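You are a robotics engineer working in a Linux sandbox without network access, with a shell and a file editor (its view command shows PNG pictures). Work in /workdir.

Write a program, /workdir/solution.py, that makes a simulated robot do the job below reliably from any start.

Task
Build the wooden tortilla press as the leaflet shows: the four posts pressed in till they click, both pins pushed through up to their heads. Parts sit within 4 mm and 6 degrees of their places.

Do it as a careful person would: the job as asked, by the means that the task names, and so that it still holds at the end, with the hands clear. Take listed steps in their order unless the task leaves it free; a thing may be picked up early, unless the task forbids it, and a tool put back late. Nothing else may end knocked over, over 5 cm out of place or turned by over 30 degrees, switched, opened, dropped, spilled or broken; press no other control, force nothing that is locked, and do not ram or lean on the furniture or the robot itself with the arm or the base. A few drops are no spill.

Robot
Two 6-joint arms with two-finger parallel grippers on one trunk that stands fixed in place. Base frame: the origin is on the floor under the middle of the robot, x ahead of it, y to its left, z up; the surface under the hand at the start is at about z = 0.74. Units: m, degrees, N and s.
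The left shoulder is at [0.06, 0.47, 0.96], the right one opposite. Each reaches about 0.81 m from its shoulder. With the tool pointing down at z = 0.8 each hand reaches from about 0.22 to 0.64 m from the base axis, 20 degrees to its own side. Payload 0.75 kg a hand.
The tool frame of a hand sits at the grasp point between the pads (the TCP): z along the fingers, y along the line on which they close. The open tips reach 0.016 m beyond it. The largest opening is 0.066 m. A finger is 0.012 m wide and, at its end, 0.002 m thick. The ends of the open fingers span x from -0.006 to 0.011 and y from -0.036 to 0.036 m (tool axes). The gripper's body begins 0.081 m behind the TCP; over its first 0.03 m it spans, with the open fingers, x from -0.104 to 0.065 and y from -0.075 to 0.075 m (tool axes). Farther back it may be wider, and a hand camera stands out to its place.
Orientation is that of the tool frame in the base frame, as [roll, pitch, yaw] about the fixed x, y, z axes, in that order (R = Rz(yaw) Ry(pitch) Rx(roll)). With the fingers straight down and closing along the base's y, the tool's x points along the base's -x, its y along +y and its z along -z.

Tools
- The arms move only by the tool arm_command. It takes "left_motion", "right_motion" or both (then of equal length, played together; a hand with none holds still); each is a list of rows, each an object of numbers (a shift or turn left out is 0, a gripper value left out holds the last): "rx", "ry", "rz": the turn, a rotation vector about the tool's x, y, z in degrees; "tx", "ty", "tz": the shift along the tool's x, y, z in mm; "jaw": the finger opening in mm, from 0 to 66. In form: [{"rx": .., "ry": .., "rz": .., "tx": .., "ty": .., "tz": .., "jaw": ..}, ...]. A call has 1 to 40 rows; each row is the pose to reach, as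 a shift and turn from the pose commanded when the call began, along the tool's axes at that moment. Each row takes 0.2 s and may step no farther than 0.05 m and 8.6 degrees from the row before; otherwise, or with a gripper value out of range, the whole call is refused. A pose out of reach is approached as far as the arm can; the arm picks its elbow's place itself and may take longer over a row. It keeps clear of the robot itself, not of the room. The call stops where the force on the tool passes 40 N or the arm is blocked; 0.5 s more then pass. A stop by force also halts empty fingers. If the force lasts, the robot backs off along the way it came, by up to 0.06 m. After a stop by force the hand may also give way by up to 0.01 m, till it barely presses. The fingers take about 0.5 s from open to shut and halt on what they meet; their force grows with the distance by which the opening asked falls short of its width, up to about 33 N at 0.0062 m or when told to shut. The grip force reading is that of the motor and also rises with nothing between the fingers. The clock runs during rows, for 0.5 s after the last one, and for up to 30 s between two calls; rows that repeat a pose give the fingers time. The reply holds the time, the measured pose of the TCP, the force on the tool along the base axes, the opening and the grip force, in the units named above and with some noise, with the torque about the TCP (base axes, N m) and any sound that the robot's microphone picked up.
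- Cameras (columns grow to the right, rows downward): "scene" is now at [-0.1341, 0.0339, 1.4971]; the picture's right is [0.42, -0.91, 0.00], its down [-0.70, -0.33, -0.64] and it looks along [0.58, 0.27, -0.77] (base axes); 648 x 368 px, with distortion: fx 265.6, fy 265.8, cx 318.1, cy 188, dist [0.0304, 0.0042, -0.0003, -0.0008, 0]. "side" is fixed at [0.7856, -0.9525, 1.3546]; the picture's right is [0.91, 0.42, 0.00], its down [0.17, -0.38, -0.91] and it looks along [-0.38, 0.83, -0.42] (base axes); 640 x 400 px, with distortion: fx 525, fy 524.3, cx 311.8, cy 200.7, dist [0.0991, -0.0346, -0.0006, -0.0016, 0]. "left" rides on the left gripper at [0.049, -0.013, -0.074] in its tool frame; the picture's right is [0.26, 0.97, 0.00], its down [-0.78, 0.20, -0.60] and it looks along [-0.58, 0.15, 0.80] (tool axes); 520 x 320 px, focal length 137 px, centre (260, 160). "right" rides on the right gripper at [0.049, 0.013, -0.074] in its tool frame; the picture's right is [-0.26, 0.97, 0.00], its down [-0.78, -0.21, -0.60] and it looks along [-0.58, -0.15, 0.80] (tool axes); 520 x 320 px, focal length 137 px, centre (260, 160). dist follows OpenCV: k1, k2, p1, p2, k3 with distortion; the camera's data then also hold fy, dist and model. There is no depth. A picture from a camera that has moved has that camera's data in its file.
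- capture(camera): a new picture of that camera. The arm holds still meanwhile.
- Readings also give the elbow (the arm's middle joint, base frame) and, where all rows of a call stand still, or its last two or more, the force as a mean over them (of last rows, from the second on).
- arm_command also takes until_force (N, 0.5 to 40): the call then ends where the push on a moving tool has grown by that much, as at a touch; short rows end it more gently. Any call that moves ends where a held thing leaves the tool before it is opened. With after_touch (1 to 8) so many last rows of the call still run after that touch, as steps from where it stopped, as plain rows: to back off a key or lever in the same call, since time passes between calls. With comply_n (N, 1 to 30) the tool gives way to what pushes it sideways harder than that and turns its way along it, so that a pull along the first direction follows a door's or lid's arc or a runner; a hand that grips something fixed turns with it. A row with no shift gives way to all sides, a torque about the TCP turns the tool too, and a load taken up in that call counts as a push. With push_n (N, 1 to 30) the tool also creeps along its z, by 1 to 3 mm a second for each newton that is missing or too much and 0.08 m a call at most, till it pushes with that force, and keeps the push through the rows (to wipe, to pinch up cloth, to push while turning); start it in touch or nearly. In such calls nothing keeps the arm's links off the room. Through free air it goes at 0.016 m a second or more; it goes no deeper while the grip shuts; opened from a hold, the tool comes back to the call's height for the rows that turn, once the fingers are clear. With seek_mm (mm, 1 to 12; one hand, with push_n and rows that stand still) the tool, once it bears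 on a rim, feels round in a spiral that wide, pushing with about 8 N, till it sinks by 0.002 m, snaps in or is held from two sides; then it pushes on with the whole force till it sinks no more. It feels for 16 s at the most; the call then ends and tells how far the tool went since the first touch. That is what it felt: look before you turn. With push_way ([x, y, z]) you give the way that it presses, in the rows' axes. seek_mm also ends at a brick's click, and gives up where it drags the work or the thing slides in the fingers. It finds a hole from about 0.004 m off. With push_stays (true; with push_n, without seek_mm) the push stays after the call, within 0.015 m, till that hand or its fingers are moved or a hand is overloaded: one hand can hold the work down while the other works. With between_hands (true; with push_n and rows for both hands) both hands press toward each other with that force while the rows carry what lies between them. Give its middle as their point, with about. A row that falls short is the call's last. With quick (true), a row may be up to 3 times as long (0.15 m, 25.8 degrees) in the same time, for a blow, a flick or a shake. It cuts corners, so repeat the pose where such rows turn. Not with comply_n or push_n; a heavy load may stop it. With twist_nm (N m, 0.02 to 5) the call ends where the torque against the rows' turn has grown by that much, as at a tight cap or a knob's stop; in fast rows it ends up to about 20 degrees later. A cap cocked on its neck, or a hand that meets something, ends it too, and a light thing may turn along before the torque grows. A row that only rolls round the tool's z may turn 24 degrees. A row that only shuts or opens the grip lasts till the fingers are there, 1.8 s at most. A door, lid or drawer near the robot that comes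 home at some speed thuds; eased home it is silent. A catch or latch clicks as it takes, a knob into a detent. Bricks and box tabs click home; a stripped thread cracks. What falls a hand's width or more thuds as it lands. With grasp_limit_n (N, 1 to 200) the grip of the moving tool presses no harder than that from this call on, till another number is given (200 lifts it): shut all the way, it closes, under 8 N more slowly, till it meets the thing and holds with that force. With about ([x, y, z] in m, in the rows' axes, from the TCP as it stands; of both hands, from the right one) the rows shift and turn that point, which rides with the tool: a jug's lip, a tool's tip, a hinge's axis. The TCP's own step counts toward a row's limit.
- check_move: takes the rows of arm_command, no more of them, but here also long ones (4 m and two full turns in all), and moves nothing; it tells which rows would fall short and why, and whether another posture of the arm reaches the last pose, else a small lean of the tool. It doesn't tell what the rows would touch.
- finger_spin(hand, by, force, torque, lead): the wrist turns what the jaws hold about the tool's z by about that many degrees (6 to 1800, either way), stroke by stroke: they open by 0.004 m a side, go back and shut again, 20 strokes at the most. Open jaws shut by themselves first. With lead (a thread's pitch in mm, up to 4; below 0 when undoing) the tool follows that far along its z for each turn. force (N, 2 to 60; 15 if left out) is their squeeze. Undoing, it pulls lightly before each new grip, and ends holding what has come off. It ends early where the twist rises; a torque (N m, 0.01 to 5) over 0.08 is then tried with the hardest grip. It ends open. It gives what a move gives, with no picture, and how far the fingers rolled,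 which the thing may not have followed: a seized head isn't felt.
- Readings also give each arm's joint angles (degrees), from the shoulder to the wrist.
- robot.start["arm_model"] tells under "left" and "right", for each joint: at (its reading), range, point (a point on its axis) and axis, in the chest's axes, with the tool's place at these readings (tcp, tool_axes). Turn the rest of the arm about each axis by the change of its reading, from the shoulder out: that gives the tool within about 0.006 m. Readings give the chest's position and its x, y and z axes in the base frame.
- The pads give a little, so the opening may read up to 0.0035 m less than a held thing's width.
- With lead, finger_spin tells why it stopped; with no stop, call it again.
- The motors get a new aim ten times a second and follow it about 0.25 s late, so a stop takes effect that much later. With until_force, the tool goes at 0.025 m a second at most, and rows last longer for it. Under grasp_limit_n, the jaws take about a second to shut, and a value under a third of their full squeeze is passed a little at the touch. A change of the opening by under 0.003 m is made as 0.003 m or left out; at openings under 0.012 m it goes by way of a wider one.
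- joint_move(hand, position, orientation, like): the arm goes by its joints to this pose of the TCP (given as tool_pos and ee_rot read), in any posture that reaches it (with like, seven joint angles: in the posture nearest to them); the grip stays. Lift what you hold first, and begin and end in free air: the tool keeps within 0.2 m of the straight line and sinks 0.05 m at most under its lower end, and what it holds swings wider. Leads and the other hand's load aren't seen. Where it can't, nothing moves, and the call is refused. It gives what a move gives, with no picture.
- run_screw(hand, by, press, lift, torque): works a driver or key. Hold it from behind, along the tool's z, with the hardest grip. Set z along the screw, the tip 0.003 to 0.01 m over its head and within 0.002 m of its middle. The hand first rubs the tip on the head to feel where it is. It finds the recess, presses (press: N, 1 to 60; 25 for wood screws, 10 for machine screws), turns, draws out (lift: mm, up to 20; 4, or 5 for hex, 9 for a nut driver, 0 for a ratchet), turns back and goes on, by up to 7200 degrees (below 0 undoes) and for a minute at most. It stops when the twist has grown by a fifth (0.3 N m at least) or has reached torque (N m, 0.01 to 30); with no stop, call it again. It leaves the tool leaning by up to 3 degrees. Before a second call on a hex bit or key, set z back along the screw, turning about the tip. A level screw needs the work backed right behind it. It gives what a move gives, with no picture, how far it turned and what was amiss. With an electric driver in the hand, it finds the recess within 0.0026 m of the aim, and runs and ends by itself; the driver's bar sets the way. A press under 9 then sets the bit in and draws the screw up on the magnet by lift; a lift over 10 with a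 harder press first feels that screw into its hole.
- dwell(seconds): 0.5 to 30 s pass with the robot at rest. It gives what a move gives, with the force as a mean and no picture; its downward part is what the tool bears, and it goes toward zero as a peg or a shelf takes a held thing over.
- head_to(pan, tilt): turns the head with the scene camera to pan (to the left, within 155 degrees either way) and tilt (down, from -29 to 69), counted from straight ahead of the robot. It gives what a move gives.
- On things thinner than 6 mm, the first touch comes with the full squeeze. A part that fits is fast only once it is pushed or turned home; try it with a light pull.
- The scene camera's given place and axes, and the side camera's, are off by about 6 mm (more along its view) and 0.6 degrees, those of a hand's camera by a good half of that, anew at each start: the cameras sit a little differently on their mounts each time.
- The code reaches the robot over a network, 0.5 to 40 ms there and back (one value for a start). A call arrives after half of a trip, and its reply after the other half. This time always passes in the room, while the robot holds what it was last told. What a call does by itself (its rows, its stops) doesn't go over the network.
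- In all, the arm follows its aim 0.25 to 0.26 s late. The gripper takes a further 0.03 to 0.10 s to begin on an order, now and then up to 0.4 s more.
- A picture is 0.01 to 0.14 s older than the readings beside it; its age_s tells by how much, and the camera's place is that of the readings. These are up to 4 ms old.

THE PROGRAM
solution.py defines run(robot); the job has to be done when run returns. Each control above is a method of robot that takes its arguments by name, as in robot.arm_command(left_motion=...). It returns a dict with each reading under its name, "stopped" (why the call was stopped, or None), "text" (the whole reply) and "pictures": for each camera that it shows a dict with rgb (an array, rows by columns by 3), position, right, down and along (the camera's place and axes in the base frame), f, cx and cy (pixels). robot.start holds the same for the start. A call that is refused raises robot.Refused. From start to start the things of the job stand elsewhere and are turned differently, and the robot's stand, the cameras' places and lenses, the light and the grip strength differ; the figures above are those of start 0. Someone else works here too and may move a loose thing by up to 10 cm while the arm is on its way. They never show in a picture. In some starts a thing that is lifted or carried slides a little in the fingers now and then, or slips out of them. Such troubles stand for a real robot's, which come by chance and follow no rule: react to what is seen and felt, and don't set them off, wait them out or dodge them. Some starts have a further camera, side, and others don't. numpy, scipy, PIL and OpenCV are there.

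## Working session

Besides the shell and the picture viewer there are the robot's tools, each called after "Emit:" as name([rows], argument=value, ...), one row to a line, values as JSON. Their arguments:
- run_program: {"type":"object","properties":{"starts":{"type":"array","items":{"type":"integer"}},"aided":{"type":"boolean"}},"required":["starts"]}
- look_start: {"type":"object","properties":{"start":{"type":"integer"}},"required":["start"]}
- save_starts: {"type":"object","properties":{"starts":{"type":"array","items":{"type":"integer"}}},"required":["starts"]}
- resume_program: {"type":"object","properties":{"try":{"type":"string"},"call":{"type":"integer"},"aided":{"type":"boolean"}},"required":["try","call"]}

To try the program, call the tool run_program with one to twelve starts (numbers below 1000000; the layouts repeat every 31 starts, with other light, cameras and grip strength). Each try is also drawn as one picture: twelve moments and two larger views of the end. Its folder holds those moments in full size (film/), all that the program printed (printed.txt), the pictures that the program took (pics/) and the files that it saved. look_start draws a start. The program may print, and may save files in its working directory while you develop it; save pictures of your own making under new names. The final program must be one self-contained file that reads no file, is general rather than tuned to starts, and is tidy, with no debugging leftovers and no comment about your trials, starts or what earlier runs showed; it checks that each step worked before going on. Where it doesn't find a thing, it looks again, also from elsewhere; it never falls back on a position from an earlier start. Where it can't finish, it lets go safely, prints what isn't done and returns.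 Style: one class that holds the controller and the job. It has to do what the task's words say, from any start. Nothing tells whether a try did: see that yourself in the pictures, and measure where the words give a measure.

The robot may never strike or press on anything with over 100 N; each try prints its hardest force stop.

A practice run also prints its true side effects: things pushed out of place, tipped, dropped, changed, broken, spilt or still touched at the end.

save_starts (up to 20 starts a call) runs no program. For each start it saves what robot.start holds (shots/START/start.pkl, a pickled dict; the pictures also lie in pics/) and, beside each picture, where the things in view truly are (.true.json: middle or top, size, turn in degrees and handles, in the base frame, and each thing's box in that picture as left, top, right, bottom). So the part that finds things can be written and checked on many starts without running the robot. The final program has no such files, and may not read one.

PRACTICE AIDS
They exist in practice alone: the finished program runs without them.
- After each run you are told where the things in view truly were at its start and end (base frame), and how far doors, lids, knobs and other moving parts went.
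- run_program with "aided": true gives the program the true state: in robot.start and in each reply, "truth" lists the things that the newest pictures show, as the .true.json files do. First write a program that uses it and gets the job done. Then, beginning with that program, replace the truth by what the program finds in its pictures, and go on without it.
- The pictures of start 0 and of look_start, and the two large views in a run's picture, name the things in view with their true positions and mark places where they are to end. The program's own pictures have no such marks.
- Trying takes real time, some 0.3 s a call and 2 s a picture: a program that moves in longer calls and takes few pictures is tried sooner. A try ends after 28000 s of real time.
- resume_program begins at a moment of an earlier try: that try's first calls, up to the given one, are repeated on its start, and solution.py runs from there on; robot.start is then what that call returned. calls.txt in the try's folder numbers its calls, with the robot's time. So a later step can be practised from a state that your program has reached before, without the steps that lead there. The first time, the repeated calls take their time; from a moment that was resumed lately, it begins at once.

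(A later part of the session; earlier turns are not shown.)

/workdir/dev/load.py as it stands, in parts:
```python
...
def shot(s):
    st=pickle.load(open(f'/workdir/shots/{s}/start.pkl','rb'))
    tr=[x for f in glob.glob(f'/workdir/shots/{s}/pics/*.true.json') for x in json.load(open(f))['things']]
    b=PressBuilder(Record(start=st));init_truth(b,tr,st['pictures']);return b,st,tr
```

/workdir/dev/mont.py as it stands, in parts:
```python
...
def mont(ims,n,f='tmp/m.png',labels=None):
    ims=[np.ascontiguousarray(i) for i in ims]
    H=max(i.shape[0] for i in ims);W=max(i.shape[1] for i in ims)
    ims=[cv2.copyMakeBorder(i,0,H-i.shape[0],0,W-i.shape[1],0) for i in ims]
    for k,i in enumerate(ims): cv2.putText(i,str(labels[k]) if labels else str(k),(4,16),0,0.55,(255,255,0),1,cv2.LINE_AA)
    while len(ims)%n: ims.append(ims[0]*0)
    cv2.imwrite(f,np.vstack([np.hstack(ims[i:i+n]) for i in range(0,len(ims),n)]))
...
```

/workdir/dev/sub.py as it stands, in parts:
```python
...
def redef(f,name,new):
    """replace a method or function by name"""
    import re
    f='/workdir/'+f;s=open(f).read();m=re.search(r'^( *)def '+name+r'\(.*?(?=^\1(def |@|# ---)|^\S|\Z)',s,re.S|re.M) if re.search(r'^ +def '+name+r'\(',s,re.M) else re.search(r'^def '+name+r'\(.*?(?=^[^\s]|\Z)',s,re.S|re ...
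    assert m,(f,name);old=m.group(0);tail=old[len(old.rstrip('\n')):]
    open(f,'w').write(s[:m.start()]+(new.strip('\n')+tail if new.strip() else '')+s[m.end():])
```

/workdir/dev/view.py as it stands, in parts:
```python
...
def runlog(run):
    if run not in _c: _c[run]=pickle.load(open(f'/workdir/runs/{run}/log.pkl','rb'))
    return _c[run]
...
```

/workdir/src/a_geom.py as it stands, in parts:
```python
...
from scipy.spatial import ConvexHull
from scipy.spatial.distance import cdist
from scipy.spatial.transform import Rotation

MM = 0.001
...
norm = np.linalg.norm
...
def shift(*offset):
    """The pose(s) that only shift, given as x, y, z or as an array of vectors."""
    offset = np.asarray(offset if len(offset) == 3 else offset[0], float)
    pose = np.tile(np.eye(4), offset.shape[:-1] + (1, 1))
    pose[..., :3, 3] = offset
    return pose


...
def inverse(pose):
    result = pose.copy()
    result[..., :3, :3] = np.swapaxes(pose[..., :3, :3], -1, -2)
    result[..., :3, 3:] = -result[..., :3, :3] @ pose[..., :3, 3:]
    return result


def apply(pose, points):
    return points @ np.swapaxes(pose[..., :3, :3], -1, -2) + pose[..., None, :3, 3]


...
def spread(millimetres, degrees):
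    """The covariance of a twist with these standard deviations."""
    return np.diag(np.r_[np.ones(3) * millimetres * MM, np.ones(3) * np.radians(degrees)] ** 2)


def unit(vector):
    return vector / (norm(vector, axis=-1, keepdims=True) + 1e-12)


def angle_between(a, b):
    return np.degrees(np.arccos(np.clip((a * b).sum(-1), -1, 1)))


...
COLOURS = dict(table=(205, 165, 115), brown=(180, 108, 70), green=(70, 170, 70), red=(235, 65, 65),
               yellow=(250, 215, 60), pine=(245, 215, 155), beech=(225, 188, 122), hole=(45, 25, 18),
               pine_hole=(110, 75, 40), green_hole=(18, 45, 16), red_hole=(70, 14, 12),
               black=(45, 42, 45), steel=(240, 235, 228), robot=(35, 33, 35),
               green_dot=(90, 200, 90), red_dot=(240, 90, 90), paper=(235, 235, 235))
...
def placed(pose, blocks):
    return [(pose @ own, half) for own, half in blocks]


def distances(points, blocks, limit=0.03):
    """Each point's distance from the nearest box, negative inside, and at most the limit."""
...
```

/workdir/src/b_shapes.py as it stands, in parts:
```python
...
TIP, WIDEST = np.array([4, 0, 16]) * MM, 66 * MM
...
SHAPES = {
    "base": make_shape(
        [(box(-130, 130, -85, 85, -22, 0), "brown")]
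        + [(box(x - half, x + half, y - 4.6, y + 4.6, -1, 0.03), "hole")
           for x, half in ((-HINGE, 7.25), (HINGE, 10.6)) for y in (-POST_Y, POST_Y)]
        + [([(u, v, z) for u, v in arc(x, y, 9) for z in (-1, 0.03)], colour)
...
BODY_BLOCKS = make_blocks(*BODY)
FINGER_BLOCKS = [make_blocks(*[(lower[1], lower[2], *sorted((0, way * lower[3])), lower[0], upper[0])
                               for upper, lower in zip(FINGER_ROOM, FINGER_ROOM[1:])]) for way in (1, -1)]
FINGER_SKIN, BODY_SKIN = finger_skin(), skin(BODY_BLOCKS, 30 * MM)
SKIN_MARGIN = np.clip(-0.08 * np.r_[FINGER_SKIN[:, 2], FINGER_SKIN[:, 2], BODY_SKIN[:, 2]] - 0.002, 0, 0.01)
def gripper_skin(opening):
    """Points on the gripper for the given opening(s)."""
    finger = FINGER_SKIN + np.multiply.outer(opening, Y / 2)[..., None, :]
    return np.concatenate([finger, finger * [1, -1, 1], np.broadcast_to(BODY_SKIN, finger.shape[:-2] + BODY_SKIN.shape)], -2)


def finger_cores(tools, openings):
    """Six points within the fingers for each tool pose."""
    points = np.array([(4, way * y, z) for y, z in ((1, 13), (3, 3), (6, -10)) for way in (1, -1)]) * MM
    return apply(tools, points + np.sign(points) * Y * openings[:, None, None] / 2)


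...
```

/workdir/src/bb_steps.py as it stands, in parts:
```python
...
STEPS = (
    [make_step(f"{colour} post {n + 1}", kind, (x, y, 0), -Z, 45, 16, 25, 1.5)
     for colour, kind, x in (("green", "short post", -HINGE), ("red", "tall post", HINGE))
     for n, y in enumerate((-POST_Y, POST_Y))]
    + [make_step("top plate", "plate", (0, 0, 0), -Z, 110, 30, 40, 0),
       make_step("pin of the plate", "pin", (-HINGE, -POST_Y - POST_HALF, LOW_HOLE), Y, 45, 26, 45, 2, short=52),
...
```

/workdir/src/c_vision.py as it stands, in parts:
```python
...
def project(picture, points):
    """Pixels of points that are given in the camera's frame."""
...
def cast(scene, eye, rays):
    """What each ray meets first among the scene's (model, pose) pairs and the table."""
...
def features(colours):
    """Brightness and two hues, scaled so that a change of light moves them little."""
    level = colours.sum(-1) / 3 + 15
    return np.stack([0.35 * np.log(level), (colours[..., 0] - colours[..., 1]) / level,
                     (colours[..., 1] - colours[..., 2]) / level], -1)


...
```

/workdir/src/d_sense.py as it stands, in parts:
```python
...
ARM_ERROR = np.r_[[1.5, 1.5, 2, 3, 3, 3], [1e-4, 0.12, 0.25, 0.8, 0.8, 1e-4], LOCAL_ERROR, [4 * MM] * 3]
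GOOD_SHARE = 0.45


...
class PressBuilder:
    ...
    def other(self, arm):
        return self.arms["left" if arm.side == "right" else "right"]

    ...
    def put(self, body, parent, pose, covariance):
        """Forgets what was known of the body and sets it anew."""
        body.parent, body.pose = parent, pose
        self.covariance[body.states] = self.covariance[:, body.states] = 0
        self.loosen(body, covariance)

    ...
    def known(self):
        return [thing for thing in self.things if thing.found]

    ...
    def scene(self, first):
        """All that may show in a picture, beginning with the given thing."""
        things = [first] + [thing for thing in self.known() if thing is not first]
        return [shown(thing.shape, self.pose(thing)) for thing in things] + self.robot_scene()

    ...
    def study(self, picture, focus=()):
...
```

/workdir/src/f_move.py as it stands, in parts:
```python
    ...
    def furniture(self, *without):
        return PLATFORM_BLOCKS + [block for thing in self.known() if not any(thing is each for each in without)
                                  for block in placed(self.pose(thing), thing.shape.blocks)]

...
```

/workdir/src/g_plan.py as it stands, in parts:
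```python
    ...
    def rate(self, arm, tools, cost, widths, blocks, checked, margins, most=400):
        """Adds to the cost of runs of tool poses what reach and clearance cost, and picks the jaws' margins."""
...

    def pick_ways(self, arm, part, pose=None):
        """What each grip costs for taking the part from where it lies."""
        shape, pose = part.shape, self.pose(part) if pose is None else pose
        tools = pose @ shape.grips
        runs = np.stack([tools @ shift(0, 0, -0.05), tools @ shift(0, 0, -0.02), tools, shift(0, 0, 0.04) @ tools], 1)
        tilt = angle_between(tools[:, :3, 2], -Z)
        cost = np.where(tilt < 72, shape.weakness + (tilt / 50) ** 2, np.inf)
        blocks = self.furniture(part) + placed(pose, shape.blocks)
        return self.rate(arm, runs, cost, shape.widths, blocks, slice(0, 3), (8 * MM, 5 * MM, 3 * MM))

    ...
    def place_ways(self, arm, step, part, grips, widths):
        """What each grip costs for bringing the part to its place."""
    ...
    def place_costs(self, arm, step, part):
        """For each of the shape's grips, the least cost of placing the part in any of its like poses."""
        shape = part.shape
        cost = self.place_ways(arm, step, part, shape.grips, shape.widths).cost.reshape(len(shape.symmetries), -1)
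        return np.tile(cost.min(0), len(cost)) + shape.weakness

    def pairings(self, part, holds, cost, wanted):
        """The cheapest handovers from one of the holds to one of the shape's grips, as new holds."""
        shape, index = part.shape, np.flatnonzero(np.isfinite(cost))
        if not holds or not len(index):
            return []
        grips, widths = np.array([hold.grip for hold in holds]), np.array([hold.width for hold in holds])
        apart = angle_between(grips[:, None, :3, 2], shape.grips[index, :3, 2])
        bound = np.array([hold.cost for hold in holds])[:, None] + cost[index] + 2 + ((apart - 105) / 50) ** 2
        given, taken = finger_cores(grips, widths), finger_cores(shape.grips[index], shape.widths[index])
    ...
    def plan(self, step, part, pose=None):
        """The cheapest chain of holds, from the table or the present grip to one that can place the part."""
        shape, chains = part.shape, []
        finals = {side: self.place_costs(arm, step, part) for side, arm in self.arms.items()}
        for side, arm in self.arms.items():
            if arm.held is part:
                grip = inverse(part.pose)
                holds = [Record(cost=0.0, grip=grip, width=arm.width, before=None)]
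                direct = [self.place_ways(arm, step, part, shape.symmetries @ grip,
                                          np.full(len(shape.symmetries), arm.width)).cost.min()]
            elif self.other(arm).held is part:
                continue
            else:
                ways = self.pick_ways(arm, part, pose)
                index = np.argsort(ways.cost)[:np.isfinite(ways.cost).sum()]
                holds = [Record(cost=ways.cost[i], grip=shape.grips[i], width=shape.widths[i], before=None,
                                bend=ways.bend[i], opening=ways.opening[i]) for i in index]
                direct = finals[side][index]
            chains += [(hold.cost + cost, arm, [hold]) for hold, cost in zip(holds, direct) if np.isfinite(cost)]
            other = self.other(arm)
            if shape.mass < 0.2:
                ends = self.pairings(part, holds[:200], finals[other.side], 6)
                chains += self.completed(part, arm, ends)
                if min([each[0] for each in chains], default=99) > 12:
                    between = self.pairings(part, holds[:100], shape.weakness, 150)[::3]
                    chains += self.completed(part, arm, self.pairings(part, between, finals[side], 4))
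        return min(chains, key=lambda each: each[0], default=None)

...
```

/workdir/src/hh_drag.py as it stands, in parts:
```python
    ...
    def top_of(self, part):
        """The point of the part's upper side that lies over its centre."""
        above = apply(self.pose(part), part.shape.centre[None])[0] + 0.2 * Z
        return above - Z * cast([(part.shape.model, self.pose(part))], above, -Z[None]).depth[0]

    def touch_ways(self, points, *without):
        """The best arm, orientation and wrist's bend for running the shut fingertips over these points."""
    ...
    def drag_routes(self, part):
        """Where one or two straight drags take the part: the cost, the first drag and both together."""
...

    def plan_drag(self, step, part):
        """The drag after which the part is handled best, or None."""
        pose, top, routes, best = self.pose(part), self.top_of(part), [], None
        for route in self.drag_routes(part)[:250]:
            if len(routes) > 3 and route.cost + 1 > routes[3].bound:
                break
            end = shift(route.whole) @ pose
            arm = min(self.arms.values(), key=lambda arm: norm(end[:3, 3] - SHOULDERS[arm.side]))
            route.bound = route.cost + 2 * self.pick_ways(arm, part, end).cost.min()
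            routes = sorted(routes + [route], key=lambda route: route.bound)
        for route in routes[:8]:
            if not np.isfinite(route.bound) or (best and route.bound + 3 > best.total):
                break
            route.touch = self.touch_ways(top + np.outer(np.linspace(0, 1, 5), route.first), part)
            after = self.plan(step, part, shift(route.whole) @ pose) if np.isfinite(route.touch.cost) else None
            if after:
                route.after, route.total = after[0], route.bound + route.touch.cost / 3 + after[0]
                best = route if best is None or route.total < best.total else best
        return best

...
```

```bash
cd /workdir && ./py - <<'E'
from dev.sub import *
redef('src/b_shapes.py','finger_cores','')
sub('src/a_geom.py','from scipy.spatial.distance import cdist\n','')
s=open('src/b_shapes.py').read().rstrip('\n')+'''


def make_field(blocks, bounds, cell):
    """A quick way to the distance of points from boxes."""
    low, high = np.reshape(bounds, (3, 2)).T * MM
    axes = [np.arange(a, b, cell) for a, b in zip(low, high)]
    table = distances(np.stack(np.meshgrid(*axes, indexing="ij"), -1), blocks, 0.012)
    return lambda *point: table[tuple(((point[i] - np.float32(low[i] - cell / 2)) / np.float32(cell)).astype(np.int32)
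                                      .clip(0, len(axes[i]) - 1) for i in range(3))]


SWEPT_FINGER = make_field(FINGER_BLOCKS[0] + placed(shift(0, 0.004, 0), FINGER_BLOCKS[0])
                          + placed(shift(0, 0.008, 0), FINGER_BLOCKS[0]), (-44, 48, -14, 48, -94, 31), MM)
SOLID_BODY = make_field(BODY_BLOCKS, (-120, 80, 0, 92, -250, -55), 3 * MM)


def handovers(shape, grip, width):
    """What it costs to hand the part over from this grip to each of the shape's grips."""
    relative = (inverse(grip) @ shape.grips).astype(np.float32)
    apart = np.degrees(np.arccos(relative[:, 2, 2].clip(-1, 1)))
    gap = np.where(apart > 55, shape.leeway, 0)
    finger = FINGER_SKIN + 0.008 * Y * (FINGER_SKIN[:, 1:2] > 0)
    for taken in np.unique(shape.widths):
        points = np.vstack([(finger + Y * taken / 2) * [1, way, 1] for way in (1, -1)] + [BODY_SKIN])
        for thin in (23, 1):
            rows = np.flatnonzero((shape.widths == taken) & (gap > 2.5 * MM))
            some = np.c_[points, np.ones(len(points))][::thin].T.astype(np.float32)
            x, y, z = (relative[rows, i] @ some for i in range(3))
            room = np.minimum(SWEPT_FINGER(x, np.abs(y) - np.float32(width / 2), z), SOLID_BODY(x, np.abs(y), z) - 0.003)
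            gap[rows] = np.minimum(gap[rows], room.min(1))
    cost = 2 + ((apart - 105) / 50) ** 2 + 4 * np.maximum(1 - gap / 0.009, 0) ** 2
    return np.where(gap > 2.5 * MM, cost, np.inf).astype(np.float32)


def handover_table(shape):
    """The handovers from each grip, without its like ones. A heavy part is not handed over."""
    if not hasattr(shape, "table"):
        own = len(shape.grips) // len(shape.symmetries)
        points = apply(shape.grips[:own], gripper_skin(np.minimum(shape.widths[:own] + 0.016, WIDEST)))
        leeway = 2 * (distances(points, shape.blocks) - SKIN_MARGIN).min(1) * (shape.mass < 0.2)
        shape.leeway = np.tile(leeway, len(shape.symmetries))
        shape.table = np.array([handovers(shape, *grip) for grip in zip(shape.grips[:own], shape.widths)])
    return shape.table
'''
open('src/b_shapes.py','w').write(s)
redef('src/g_plan.py','pairings','''
    def onward(self, step, part):
        """For each arm, what it costs to go on from each grip to the part's place, with two handovers at most."""
        shape, table = part.shape, handover_table(part.shape)
        cost = {side: self.place_costs(arm, step, part) for side, arm in self.arms.items()}
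        for _ in range(2):
            handed = {side: np.tile((table + cost[self.other(arm).side]).min(1), len(shape.symmetries))
                      for side, arm in self.arms.items()}
            cost = {side: np.minimum(cost[side], handed[side] + shape.weakness + 0.5) for side in cost}
        return cost
''')
redef('src/g_plan.py','pick_ways','''
    def plan_pick(self, part, onward, pose=None, most=400):
        """The best arm and grip for taking the part from where it lies, given what each grip costs further on."""
        shape, pose = part.shape, self.pose(part) if pose is None else pose
        tools = pose @ shape.grips
        runs = np.stack([tools @ shift(0, 0, -0.05), tools @ shift(0, 0, -0.02), tools, shift(0, 0, 0.04) @ tools], 1)
        tilt = angle_between(tools[:, :3, 2], -Z)
        blocks, options = self.furniture(part) + placed(pose, shape.blocks), []
        for side, arm in self.arms.items():
            cost = np.where(tilt < 72, onward[side] + (tilt / 50) ** 2, np.inf)
            ways = self.rate(arm, runs, cost, shape.widths, blocks, slice(0, 3), (8 * MM, 5 * MM, 3 * MM), most)
            i = ways.cost.argmin()
            options.append(Record(cost=ways.cost[i], arm=arm, grip=shape.grips[i], width=shape.widths[i],
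                                  bend=ways.bend[i], opening=ways.opening[i]))
        return min(options, key=lambda option: option.cost)
''')
redef('src/g_plan.py','completed','')
redef('src/g_plan.py','plan','''
    def plan_handover(self, arm, part, onward):
        """The best grip for the other hand and where the hands meet for it."""
        shape, grip = part.shape, inverse(part.pose)
        handover_table(shape)
        cost = handovers(shape, grip, arm.width) + onward[self.other(arm).side]
        best = Record(cost=np.inf)
        for i in np.argsort(cost)[:12]:
            meeting = self.meeting(part, arm, grip, shape.grips[i]) if cost[i] < best.cost else None
            if meeting and cost[i] + meeting.cost / 2 < best.cost:
                best = Record(cost=cost[i] + meeting.cost / 2, grip=shape.grips[i], width=shape.widths[i],
                              meeting=meeting)
        return best
''')
redef('src/hh_drag.py','plan_drag','''
    def plan_drag(self, part, onward, limit):
        """The drag after which the part is handled best, if both together cost less than the limit."""
        pose, top, best = self.pose(part), self.top_of(part), None
        least, touches = min(cost.min() for cost in onward.values()), {}
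        for route in self.drag_routes(part)[:200]:
            if DRAG_COST + route.cost + least + 1 > limit:
                break
            route.cost += DRAG_COST + self.plan_pick(part, onward, shift(route.whole) @ pose, 120).cost
            if route.cost < limit:
                key = tuple(route.first)
                touches[key] = touches.get(key) or self.touch_ways(top + np.outer(np.linspace(0, 1, 5), key), part)
                route.touch = touches[key]
                route.cost += route.touch.cost / 3
                best, limit = (route, route.cost) if route.cost < limit else (best, limit)
        return best
''')
sub('src/d_sense.py','GOOD_SHARE = 0.45','GOOD_SHARE = 0.45\nDRAG_COST = 2.5')
E
cat > dev/dragstat.py <<'E'
import sys
from dev.load import *
for s in map(int,sys.argv[1:]):
    b,st,tr=shot(s);o=f'{s:2d}';t0=time.time()
    for step in STEPS:
        for k in range(4):
            ps=[p for p in b.things if p.kind==step.kind and not p.done];on=b.onward(step,ps[0])
            pl,p=min([(b.plan_pick(p,on),p) for p in ps],key=lambda x:x[0].cost);c=min(pl.cost,30);d=None
            for q in ps if step.kind not in('plate','pin') else ():
                e=b.plan_drag(q,on,d.cost if d else c)
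                if e: d,dq=e,q
            if not d: break
            o+=' [%.0f>%s %d%s t%.1f]'%(c,d.touch.arm.side[0],norm(d.first)*100,'+%d'%(norm(d.whole-d.first)*100) if norm(d.whole-d.first)>0 else '',d.touch.cost);dq.pose=shift(d.first)@dq.pose
        if np.isfinite(pl.cost):
            a=pl.arm;o+=' '+a.side[0];b.put(p,a,inverse(pl.grip),spread(.1,.1));a.width=pl.width
            for k in range(3):
                L=p.shape.symmetries;direct=b.place_ways(a,step,p,L@inverse(p.pose),np.full(len(L),a.width)).cost.min();h=b.plan_handover(a,p,on)
                if direct<=h.cost: break
                a=b.other(a);o+=a.side[0];b.put(p,a,inverse(h.grip),spread(.1,.1));a.width=h.width
            o+=':%.1f'%pl.cost+('' if np.isfinite(direct) else 'FAIL')
        else: o+=' FAIL'
        p.done=True;b.put(p,b.base,step.place,spread(.1,.1))
    print(o,'%.0fs'%(time.time()-t0),flush=True)
E
./py - <<'E'
from dev.load import *
for k in ('short post','tall post','block','pin','lever','plate'):
    t=time.time();T=handover_table(SHAPES[k]);print(k,T.shape,np.isfinite(T).mean(),T.min(),time.time()-t)
E
(./py dev/dragstat.py $(seq 0 2 30) > tmp/ps0.txt 2>&1 & ./py dev/dragstat.py $(seq 1 2 29) > tmp/ps1.txt 2>&1; wait); sort -n tmp/ps0.txt tmp/ps1.txt
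```

```text
short post (672, 1344) 0.07795670351473923 2.0 3.0941176414489746
tall post (1056, 2112) 0.2152042441460055 2.0 10.681653022766113
block (768, 1536) 0.14003499348958334 2.0 3.6338508129119873
pin (176, 4224) 0.18358298898071626 2.0 3.095567464828491
lever (336, 672) 0.2653636975623583 2.0 0.980027437210083
plate (84, 84) 0.0 inf 0.018431901931762695
 0 rl:4.1 [11>l 2 t0.0] lr:6.1 rl:6.4 lrl:7.7 l:3.6 l:1.4 [13>r 18+8 t0.8] l:4.5 l:1.3 l:2.0 41s
 1 rl:4.1 [8>l 10 t0.0] rl:4.1 rl:5.9 rl:7.3 l:3.9 l:2.9 rl:5.9 l:1.7 r:1.8 40s
 2 [8>r 6 t0.2] rl:4.2 lrl:7.7 rl:4.6 [30>l 8 t0.1] lr:6.5 l:3.7 l:1.5 l:0.6 l:1.2 l:1.7 25s
 3 lrl:7.7 [10>l 10 t0.1] rl:5.4 rl:4.6 rl:5.3 l:3.6 l:1.8 r:1.5 l:1.2 r:1.7 24s
 4 rl:4.4 [30>l 20 t1.7] rl:4.3 rl:4.9 [9>r 2 t0.0] rl:5.6 l:3.6 r:3.1 [5>r 2 t0.4] r:1.4 l:1.2 r:1.6 30s
 5 rl:4.1 rl:4.1 [11>r 10 t1.0] rl:4.8 [11>l 6 t0.1] lr:6.1 l:3.6 l:1.8 rl:5.9 l:1.2 l:1.9 36s
 6 [8>l 12 t0.0] rl:4.1 [30>r 18 t0.4] rl:4.1 rl:4.6 [30>l 6 t0.3] lrl:7.5 l:3.6 l:2.2 [30>l 10 t0.8] l:1.2 l:1.2 l:3.9 27s
 7 rl:4.1 rl:4.9 rl:4.9 [7>r 2 t0.0] rl:4.7 l:3.6 l:1.6 r:4.9 l:1.4 l:2.7 18s
 8 rl:4.1 lrl:7.7 rl:4.8 lr:5.0 l:3.6 l:1.8 l:3.8 l:1.2 r:1.9 19s
 9 rl:4.1 [30>r 2 t0.0] rl:4.1 lrl:9.2 [11>r 18 t2.1] rl:4.8 l:3.6 l:1.5 rl:5.7 l:1.3 l:1.7 35s
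10 rl:4.1 [30>r 8 t0.2] rl:5.3 rl:4.6 rl:4.6 l:3.6 l:4.3 l:2.0 l:1.2 rl:5.6 19s
11 rl:4.3 [10>l 10 t0.3] rl:4.3 rl:4.6 [30>r 4 t0.1] rl:4.6 l:3.6 l:1.9 rl:5.4 l:1.2 r:1.8 26s
12 [15>r 8 t0.2] rl:4.1 [30>r 10 t0.9] rl:4.2 rl:4.6 lr:4.6 l:3.6 r:2.9 r:1.2 l:1.2 r:1.8 28s
13 rl:4.1 [7>r 2 t0.4] rl:4.3 rl:4.6 lrl:7.5 l:3.6 l:1.5 l:2.5 l:1.3 l:1.5 19s
14 rl:6.1 lrl:7.7 rl:4.6 lr:5.3 l:3.6 r:2.9 r:1.3 l:1.2 r:1.9 22s
15 lrl:7.7 [30>r 20+14 t1.3] [30>r 18 t1.4] rl:4.2 rl:4.6 rl:4.6 l:3.6 l:1.5 rl:5.8 l:1.2 r:1.8 30s
16 [8>r 4 t0.0] rl:4.1 lrl:7.7 rl:4.8 rl:5.2 l:3.6 l:2.3 r:1.4 l:1.3 r:1.7 27s
17 [30>r 6 t0.0] rl:4.5 [30>r 2+20 t0.5] [18>r 20 t0.4] rl:4.6 rl:4.0 rl:4.6 l:3.6 l:2.2 [12>r 13 t0.4] rl:5.7 l:1.8 l:4.4 37s
18 [9>r 4 t0.2] rl:5.1 lrl:9.2 rl:4.6 rl:4.6 l:3.6 l:1.7 rl:5.5 l:1.3 l:1.9 29s
19 rl:4.1 lrl:7.7 rl:5.0 lrl:7.5 l:3.6 l:1.5 [10>l 13 t0.8] l:1.3 l:1.4 l:1.6 24s
20 [8>l 10 t0.0] rl:4.1 lrl:7.7 lrl:7.5 [30>l 4+18 t0.4] [9>l 18 t0.1] rl:4.9 l:3.6 l:1.6 l:2.2 l:1.2 l:2.0 44s
21 lrl:8.4 [30>l 8+20 t4.1] [30>l 6+12 t3.4] [13>l 10 t1.3] lrl:8.1 [30>l 4 t0.4] lr:6.8 [30>r 8+13 t0.7] [30>r 10 t0.5] rl:5.0 l:3.6 l:1.6 rl:5.3 l:1.2 l:2.0 61s
22 rl:5.9 lr:7.7 rl:4.6 [30>r 3 t1.1] rl:4.9 l:3.6 l:4.1 rl:6.1 l:1.7 l:2.6 36s
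23 rl:4.1 lrl:10.5 rl:5.5 rl:7.1 l:3.6 l:2.1 rl:5.8 l:1.2 r:1.8 28s
24 lrl:7.7 [30>r 10 t0.0] rl:4.2 rl:4.6 lrl:7.9 l:3.6 l:1.5 rl:5.9 l:1.2 l:1.5 35s
25 rl:5.3 [30>r 16+12 t1.4] [11>r 13 t0.4] rl:4.1 rl:4.6 [30>l 2+10 t1.0] [30>l 10 t1.6] rl:5.9 l:3.6 r:3.0 r:3.5 l:1.2 l:3.1 32s
26 rl:4.1 [30>l 4+11 t0.1] lrl:8.4 rl:4.6 rl:5.8 l:3.6 l:1.5 [6>r 4 t0.0] l:1.7 l:1.2 l:1.9 26s
27 rl:4.2 lrl:7.8 [8>r 2 t0.0] rl:4.6 [30>r 6 t0.5] rl:4.8 l:3.6 l:1.5 l:0.6 l:1.2 l:1.6 40s
28 rl:4.1 [7>l 4 t0.2] lr:4.2 rl:4.6 rl:5.4 l:3.6 r:1.4 r:1.0 l:1.2 rl:5.2 21s
29 rl:4.1 rl:6.4 rl:4.6 lrl:7.5 l:3.6 l:1.7 l:0.8 l:1.3 l:1.8 22s
30 rl:4.1 [30>r 6 t0.2] rl:4.9 rl:4.6 [9>l 12 t0.0] rl:4.6 l:3.6 l:1.7 l:2.0 l:1.2 r:2.3 31s
```

```bash
cd /workdir && cat > tmp/a.py <<'E'
from dev.load import *
from dev.mont import mont
ims=[]
for s in (1,4,9,17,20,21):
    b,st,tr=shot(s);p=dict(st['pictures']['scene'],camera=b.cameras['scene']);b.study(p)
    cam=b.pose(p['camera'])
    x,y=np.meshgrid(np.arange(.78,.18,-.002),np.arange(.8,-.45,-.002),indexing='ij')
    P=np.stack([x,y,0*x+.755],-1);uv=project(p,apply(inverse(cam),P.reshape(-1,3))).reshape(*x.shape,2).astype(np.float32)
    ims.append(cv2.remap(p['rgb'],uv,None,cv2.INTER_CUBIC)[...,::-1])
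mont(ims,2)
E
./py tmp/a.py
```

```text
(no output)
```

View /workdir/tmp/m.png

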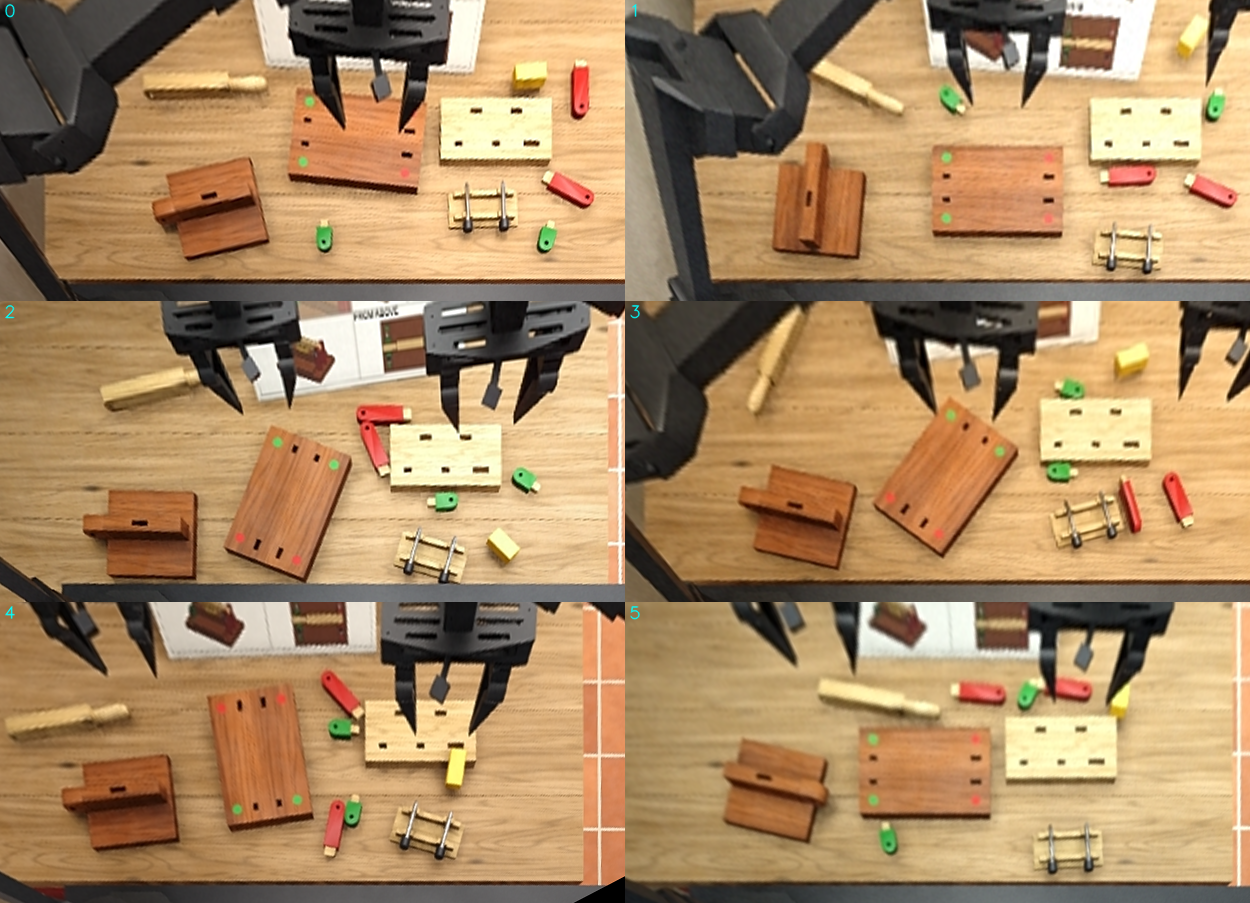

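```bash
cd /workdir && cat > dev/colstat.py <<'E'
from dev.view import *
from collections import defaultdict
def rays_of(p,cam):
    h,w=p['rgb'].shape[:2];uv=np.stack(np.meshgrid(np.arange(w),np.arange(h)),-1).reshape(-1,1,2).astype(float)
    K=np.array([[p['f'],0,p['cx']-.5],[0,p.get('fy',p['f']),p['cy']-.5],[0,0,1]])
    xy=cv2.undistortPoints(uv,K,np.array(p.get('dist',[0.]*5)))[:,0]
    return unit(np.c_[xy,np.ones(len(xy))])@cam[:3,:3].T
CN={v:k for k,v in COLOURS.items()}
def stats(b,p,D):
    cam=b.pose(p['camera']);r=rays_of(p,cam);sc=b.scene(b.base);h=cast(sc,cam[:3,3],r);H,W=p['rgb'].shape[:2]
    P=cam[:3,3]+r*h.depth[:,None];key=(h.thing*40+h.solid*2+(h.normal[:,2]>.7)+100).reshape(H,W).astype(np.float32)
    pure=(cv2.erode(key,np.ones((3,3)))==cv2.dilate(key,np.ones((3,3)))).ravel()
    rgb=p['rgb'].reshape(-1,3).astype(float);tab=(h.thing<0)&(P[:,0]>.22)&(P[:,0]<.7)&(P[:,1]>-.33)&(P[:,1]<.7)
    if tab.sum()<500: return
    g=np.array(COLOURS['table'])/np.median(rgb[tab],0);F=features(rgb*g);D['gain'].append(g[None])
    kinds=['base']+[t.kind for t in b.known() if t is not b.base]
    for k in np.unique(key.ravel()[pure]):
        m=pure&(key.ravel()==k);i=np.flatnonzero(m)[0]
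        if h.thing[i]<0: m&=tab
        if m.sum()<2 or h.thing[i]>=len(kinds): continue
        idx=np.random.choice(np.flatnonzero(m),min(m.sum(),300),replace=False)
        D[(CN[tuple(h.colour[i].astype(int))]+('_'+kinds[h.thing[i]].split()[-1] if h.thing[i]>=0 else ''),'top' if h.normal[i,2]>.7 else 'side')].append(np.c_[F[idx]-features(h.colour[i]),rgb[idx]*g])
def show(D):
    print('gain',np.percentile(np.vstack(D.pop('gain')),[5,50,95],axis=0).ravel())
    for k in sorted(D):
        a=np.vstack(D[k]);q=np.percentile(a[:,:3],[8,50,92],axis=0);print('%-22s %-4s %6d'%(*k,len(a)),' | '.join('%5.2f %5.2f %5.2f'%tuple(x) for x in q.T),np.median(a[:,3:],0).round())
if __name__=='__main__':
  D=defaultdict(list)
  if sys.argv[1]=='s':
    for s in range(31):
        b,st,tr=shot(s);p=dict(st['pictures']['scene'],camera=b.cameras['scene']);b.study(p);stats(b,p,D)
  else:
    for run in ('014_start7','014_start8','014_start28','014_start29','014_start1','014_start14','012_start13','012_start23'):
        for n in [n for n,v in runlog(run)['snaps'].items() if v[2]!='scene'][3:40:4]:
            b,p,foc=at(run,n);b.study(p,foc);stats(b,p,D)
  show(D)
E
./py dev/colstat.py s > tmp/c0.txt 2>&1 & ./py dev/colstat.py h > tmp/c1.txt 2>&1; wait; cat tmp/c0.txt tmp/c1.txt
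```

```text
gain [0.9 0.9 0.8 1.  1.1 1.1 1.3 1.3 1.4]
beech_lever            side   1454 -0.32 -0.25 -0.12 |  0.07  0.15  0.24 |  0.02  0.08  0.15 [116.  84.  43.]
beech_lever            top    3870 -0.01  0.04  0.07 | -0.07 -0.02  0.01 | -0.06 -0.02  0.01 [246. 211. 142.]
beech_rest             side     36 -0.37 -0.25 -0.17 |  0.06  0.14  0.23 |  0.13  0.17  0.26 [117.  84.  37.]
beech_rest             top    7878 -0.05  0.01  0.07 | -0.08 -0.02  0.01 | -0.10 -0.05 -0.02 [227. 194. 136.]
black_pin              side     52 -0.27 -0.18 -0.09 |  0.11  0.27  0.39 |  0.14  0.29  0.45 [32. 20. 11.]
black_pin              top     330  0.17  0.27  0.33 | -0.06 -0.02  0.02 |  0.04  0.07  0.11 [114. 111. 109.]
brown_base             side   1943 -0.48 -0.41 -0.33 |  0.23  0.35  0.48 |  0.07  0.17  0.24 [57. 21.  0.]
brown_base             top    9300 -0.00  0.04  0.09 | -0.14 -0.07  0.00 | -0.03  0.03  0.09 [200. 130.  82.]
brown_plate            side   4091 -0.46 -0.36 -0.20 |  0.19  0.31  0.44 |  0.01  0.08  0.18 [67. 26.  8.]
brown_plate            top   15474 -0.12 -0.03  0.02 | -0.02  0.04  0.12 |  0.04  0.11  0.15 [173. 101.  53.]
green_dot_base         top     176 -0.01  0.03  0.07 |  0.09  0.21  0.33 | -0.18 -0.12 -0.04 [116. 202.  99.]
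green_post             side     16 -0.50 -0.47 -0.30 |  0.01  0.25  0.60 | -0.01  0.24  0.34 [18. 35.  0.]
green_post             top    2029  0.00  0.08  0.13 | -0.00  0.24  0.40 | -0.41 -0.24 -0.03 [103. 192. 104.]
hole_base              top      19 -0.21 -0.18  0.02 |  0.57  0.76  0.87 | -0.16 -0.11  0.34 [36.  1.  0.]
hole_plate             top      39 -0.22 -0.08  0.01 |  0.60  0.75  0.95 | -0.16  0.01  0.28 [53.  5.  0.]
paper_leaflet          side   4800 -0.33 -0.04  0.04 | -0.02  0.02  0.37 |  0.01  0.06  0.21 [223. 214. 201.]
pine_board             side   2412 -0.39 -0.30 -0.23 |  0.18  0.25  0.32 |  0.12  0.18  0.25 [116.  80.  38.]
pine_board             top    9300 -0.00  0.04  0.07 | -0.15 -0.06  0.02 | -0.11 -0.04  0.01 [259. 242. 184.]
pine_hole_board        top      75 -0.25 -0.16  0.00 | -0.06  0.12  0.23 |  0.14  0.22  0.35 [74. 44.  8.]
pine_post              top     431 -0.00  0.04  0.07 | -0.14 -0.05  0.03 | -0.09 -0.04  0.01 [259. 241. 184.]
red_dot_base           top     182 -0.04 -0.00  0.03 | -0.23  0.03  0.19 |  0.07  0.09  0.13 [243.  95.  80.]
red_post               side     67 -0.45 -0.39  0.14 | -1.05  0.21  0.45 |  0.07  0.19  0.35 [79. 11.  0.]
red_post               top    6228 -0.02  0.04  0.10 | -0.59 -0.33  0.06 |  0.02  0.06  0.10 [237.  96.  87.]
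table                  top    9300 -0.10  0.00  0.06 | -0.05 -0.00  0.06 | -0.05 -0.00  0.05 [206. 166. 116.]
yellow_block           side    468 -0.24 -0.16 -0.09 |  0.13  0.20  0.30 | -0.04  0.09  0.24 [174. 128.  17.]
yellow_block           top    2094  0.06  0.09  0.13 | -0.23 -0.18 -0.08 | -0.57 -0.37 -0.15 [269. 265. 163.]
gain [0.9 0.9 0.8 1.1 1.1 1.1 1.3 1.4 1.6]
beech_lever            side   4802 -0.35 -0.21 -0.08 |  0.03  0.13  0.24 | -0.02  0.06  0.13 [131.  96.  51.]
beech_lever            top    4398 -0.06  0.03  0.07 | -0.13 -0.02  0.04 | -0.08 -0.03  0.03 [237. 204. 139.]
beech_rest             side  12201 -0.42 -0.27 -0.17 |  0.08  0.19  0.32 | -0.01  0.09  0.17 [110.  74.  36.]
beech_rest             top   28881 -0.17  0.01  0.08 | -0.11 -0.02  0.05 | -0.10 -0.04  0.02 [227. 195. 135.]
black_pin              side   5905 -0.25 -0.11  0.03 | -0.02  0.08  0.26 |  0.02  0.13  0.34 [33. 27. 24.]
black_pin              top    5284 -0.02  0.09  0.27 | -0.07 -0.03  0.03 | -0.01  0.04  0.09 [62. 60. 61.]
brown_base             side   9315 -0.39 -0.26 -0.11 | -0.05  0.22  0.34 | -0.01  0.06  0.13 [89. 40. 18.]
brown_base             top   16548 -0.05  0.03  0.10 | -0.17 -0.06  0.04 | -0.08  0.02  0.12 [193. 122.  75.]
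brown_plate            side   6072 -0.39 -0.28 -0.18 |  0.10  0.27  0.38 | -0.00  0.07  0.15 [83. 36. 15.]
brown_plate            top    6186 -0.14 -0.02  0.06 | -0.08  0.02  0.11 |  0.00  0.10  0.15 [175. 106.  57.]
green_dot_base         top    7257 -0.09 -0.00  0.07 | -0.19 -0.02  0.13 | -0.17 -0.05  0.08 [ 84. 198.  93.]
green_hole_post        side    291 -0.24 -0.07  0.35 | -0.23  0.24  0.95 | -0.44 -0.16  0.21 [16. 27. 10.]
green_hole_post        top    1023 -0.22 -0.04  0.12 | -0.24  0.41  0.91 | -0.46 -0.18  0.24 [22. 30. 12.]
green_post             side  16911 -0.43 -0.23 -0.07 | -0.16  0.17  0.83 | -0.36 -0.00  0.17 [34. 78. 26.]
green_post             top   16674 -0.29 -0.01  0.09 | -0.18  0.09  0.35 | -0.36 -0.14  0.11 [ 65. 161.  74.]
hole_base              top    2624 -0.23 -0.10  0.17 | -0.12  0.20  0.52 | -0.08  0.09  0.22 [39. 14.  4.]
hole_plate             side     15 -0.17 -0.14 -0.09 |  0.53  0.61  0.65 | -0.04  0.07  0.16 [37.  7.  0.]
hole_plate             top     200 -0.14 -0.02  0.08 |  0.23  0.42  0.55 |  0.07  0.30  0.41 [56. 21.  0.]
paper_leaflet          side   5965 -0.38 -0.02  0.05 | -0.02  0.02  0.45 |  0.00  0.05  0.22 [227. 221. 208.]
pine_block             side     55 -0.89 -0.81 -0.51 |  0.08  0.32  0.71 | -0.27 -0.15  0.18 [14.  4.  0.]
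pine_board             side  11226 -0.46 -0.32 -0.22 |  0.17  0.28  0.41 |  0.09  0.15  0.22 [111.  74.  36.]
pine_board             top   15154 -0.04  0.02  0.08 | -0.12 -0.01  0.04 | -0.07 -0.01  0.04 [258. 229. 168.]
pine_hole_board        top    6611 -0.30 -0.12  0.09 | -0.16  0.05  0.25 | -0.08 -0.01  0.15 [77. 47. 23.]
pine_hole_lever        side     62 -0.54 -0.28 -0.19 | -0.13 -0.06  0.10 | -0.39 -0.07  0.06 [39. 27. 12.]
pine_post              side   2414 -0.43 -0.30 -0.03 |  0.04  0.20  0.40 |  0.02  0.11  0.22 [117.  79.  42.]
pine_post              top    6935 -0.15 -0.01  0.05 | -0.10  0.02  0.08 | -0.04  0.01  0.08 [234. 210. 150.]
red_dot_base           top    2726 -0.13 -0.03  0.04 | -0.21  0.25  0.44 |  0.02  0.06  0.09 [228.  73.  63.]
red_hole_post          side    330 -0.31  0.08  0.54 | -1.12 -0.86 -0.37 | -0.04  0.07  0.28 [62. 39. 31.]
red_hole_post          top    1137 -0.18 -0.07  0.40 | -0.96 -0.01  0.39 | -0.04  0.06  0.25 [56.  8.  5.]
red_post               side   9388 -0.45 -0.34 -0.12 | -0.47 -0.02  0.27 |  0.04  0.14  0.27 [85. 18. 10.]
red_post               top   13280 -0.07  0.01  0.10 | -0.53 -0.18  0.14 |  0.01  0.05  0.09 [229.  78.  70.]
steel_pin              side   1176 -0.26 -0.03  0.09 | -0.06 -0.04  0.10 | -0.10 -0.05  0.13 [212. 215. 223.]
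steel_pin              top    1853 -0.12  0.05  0.10 | -0.06 -0.03  0.02 | -0.08 -0.02  0.03 [264. 271. 269.]
table                  top   20400 -0.10  0.00  0.05 | -0.04 -0.00  0.05 | -0.04 -0.00  0.04 [206. 166. 116.]
yellow_block           side   3908 -0.26 -0.19 -0.11 |  0.18  0.29  0.40 | -0.08  0.08  0.18 [165. 111.  11.]
yellow_block           top    5238  0.01  0.06  0.10 | -0.18 -0.15 -0.01 | -0.49 -0.20 -0.03 [241. 241. 113.]
```

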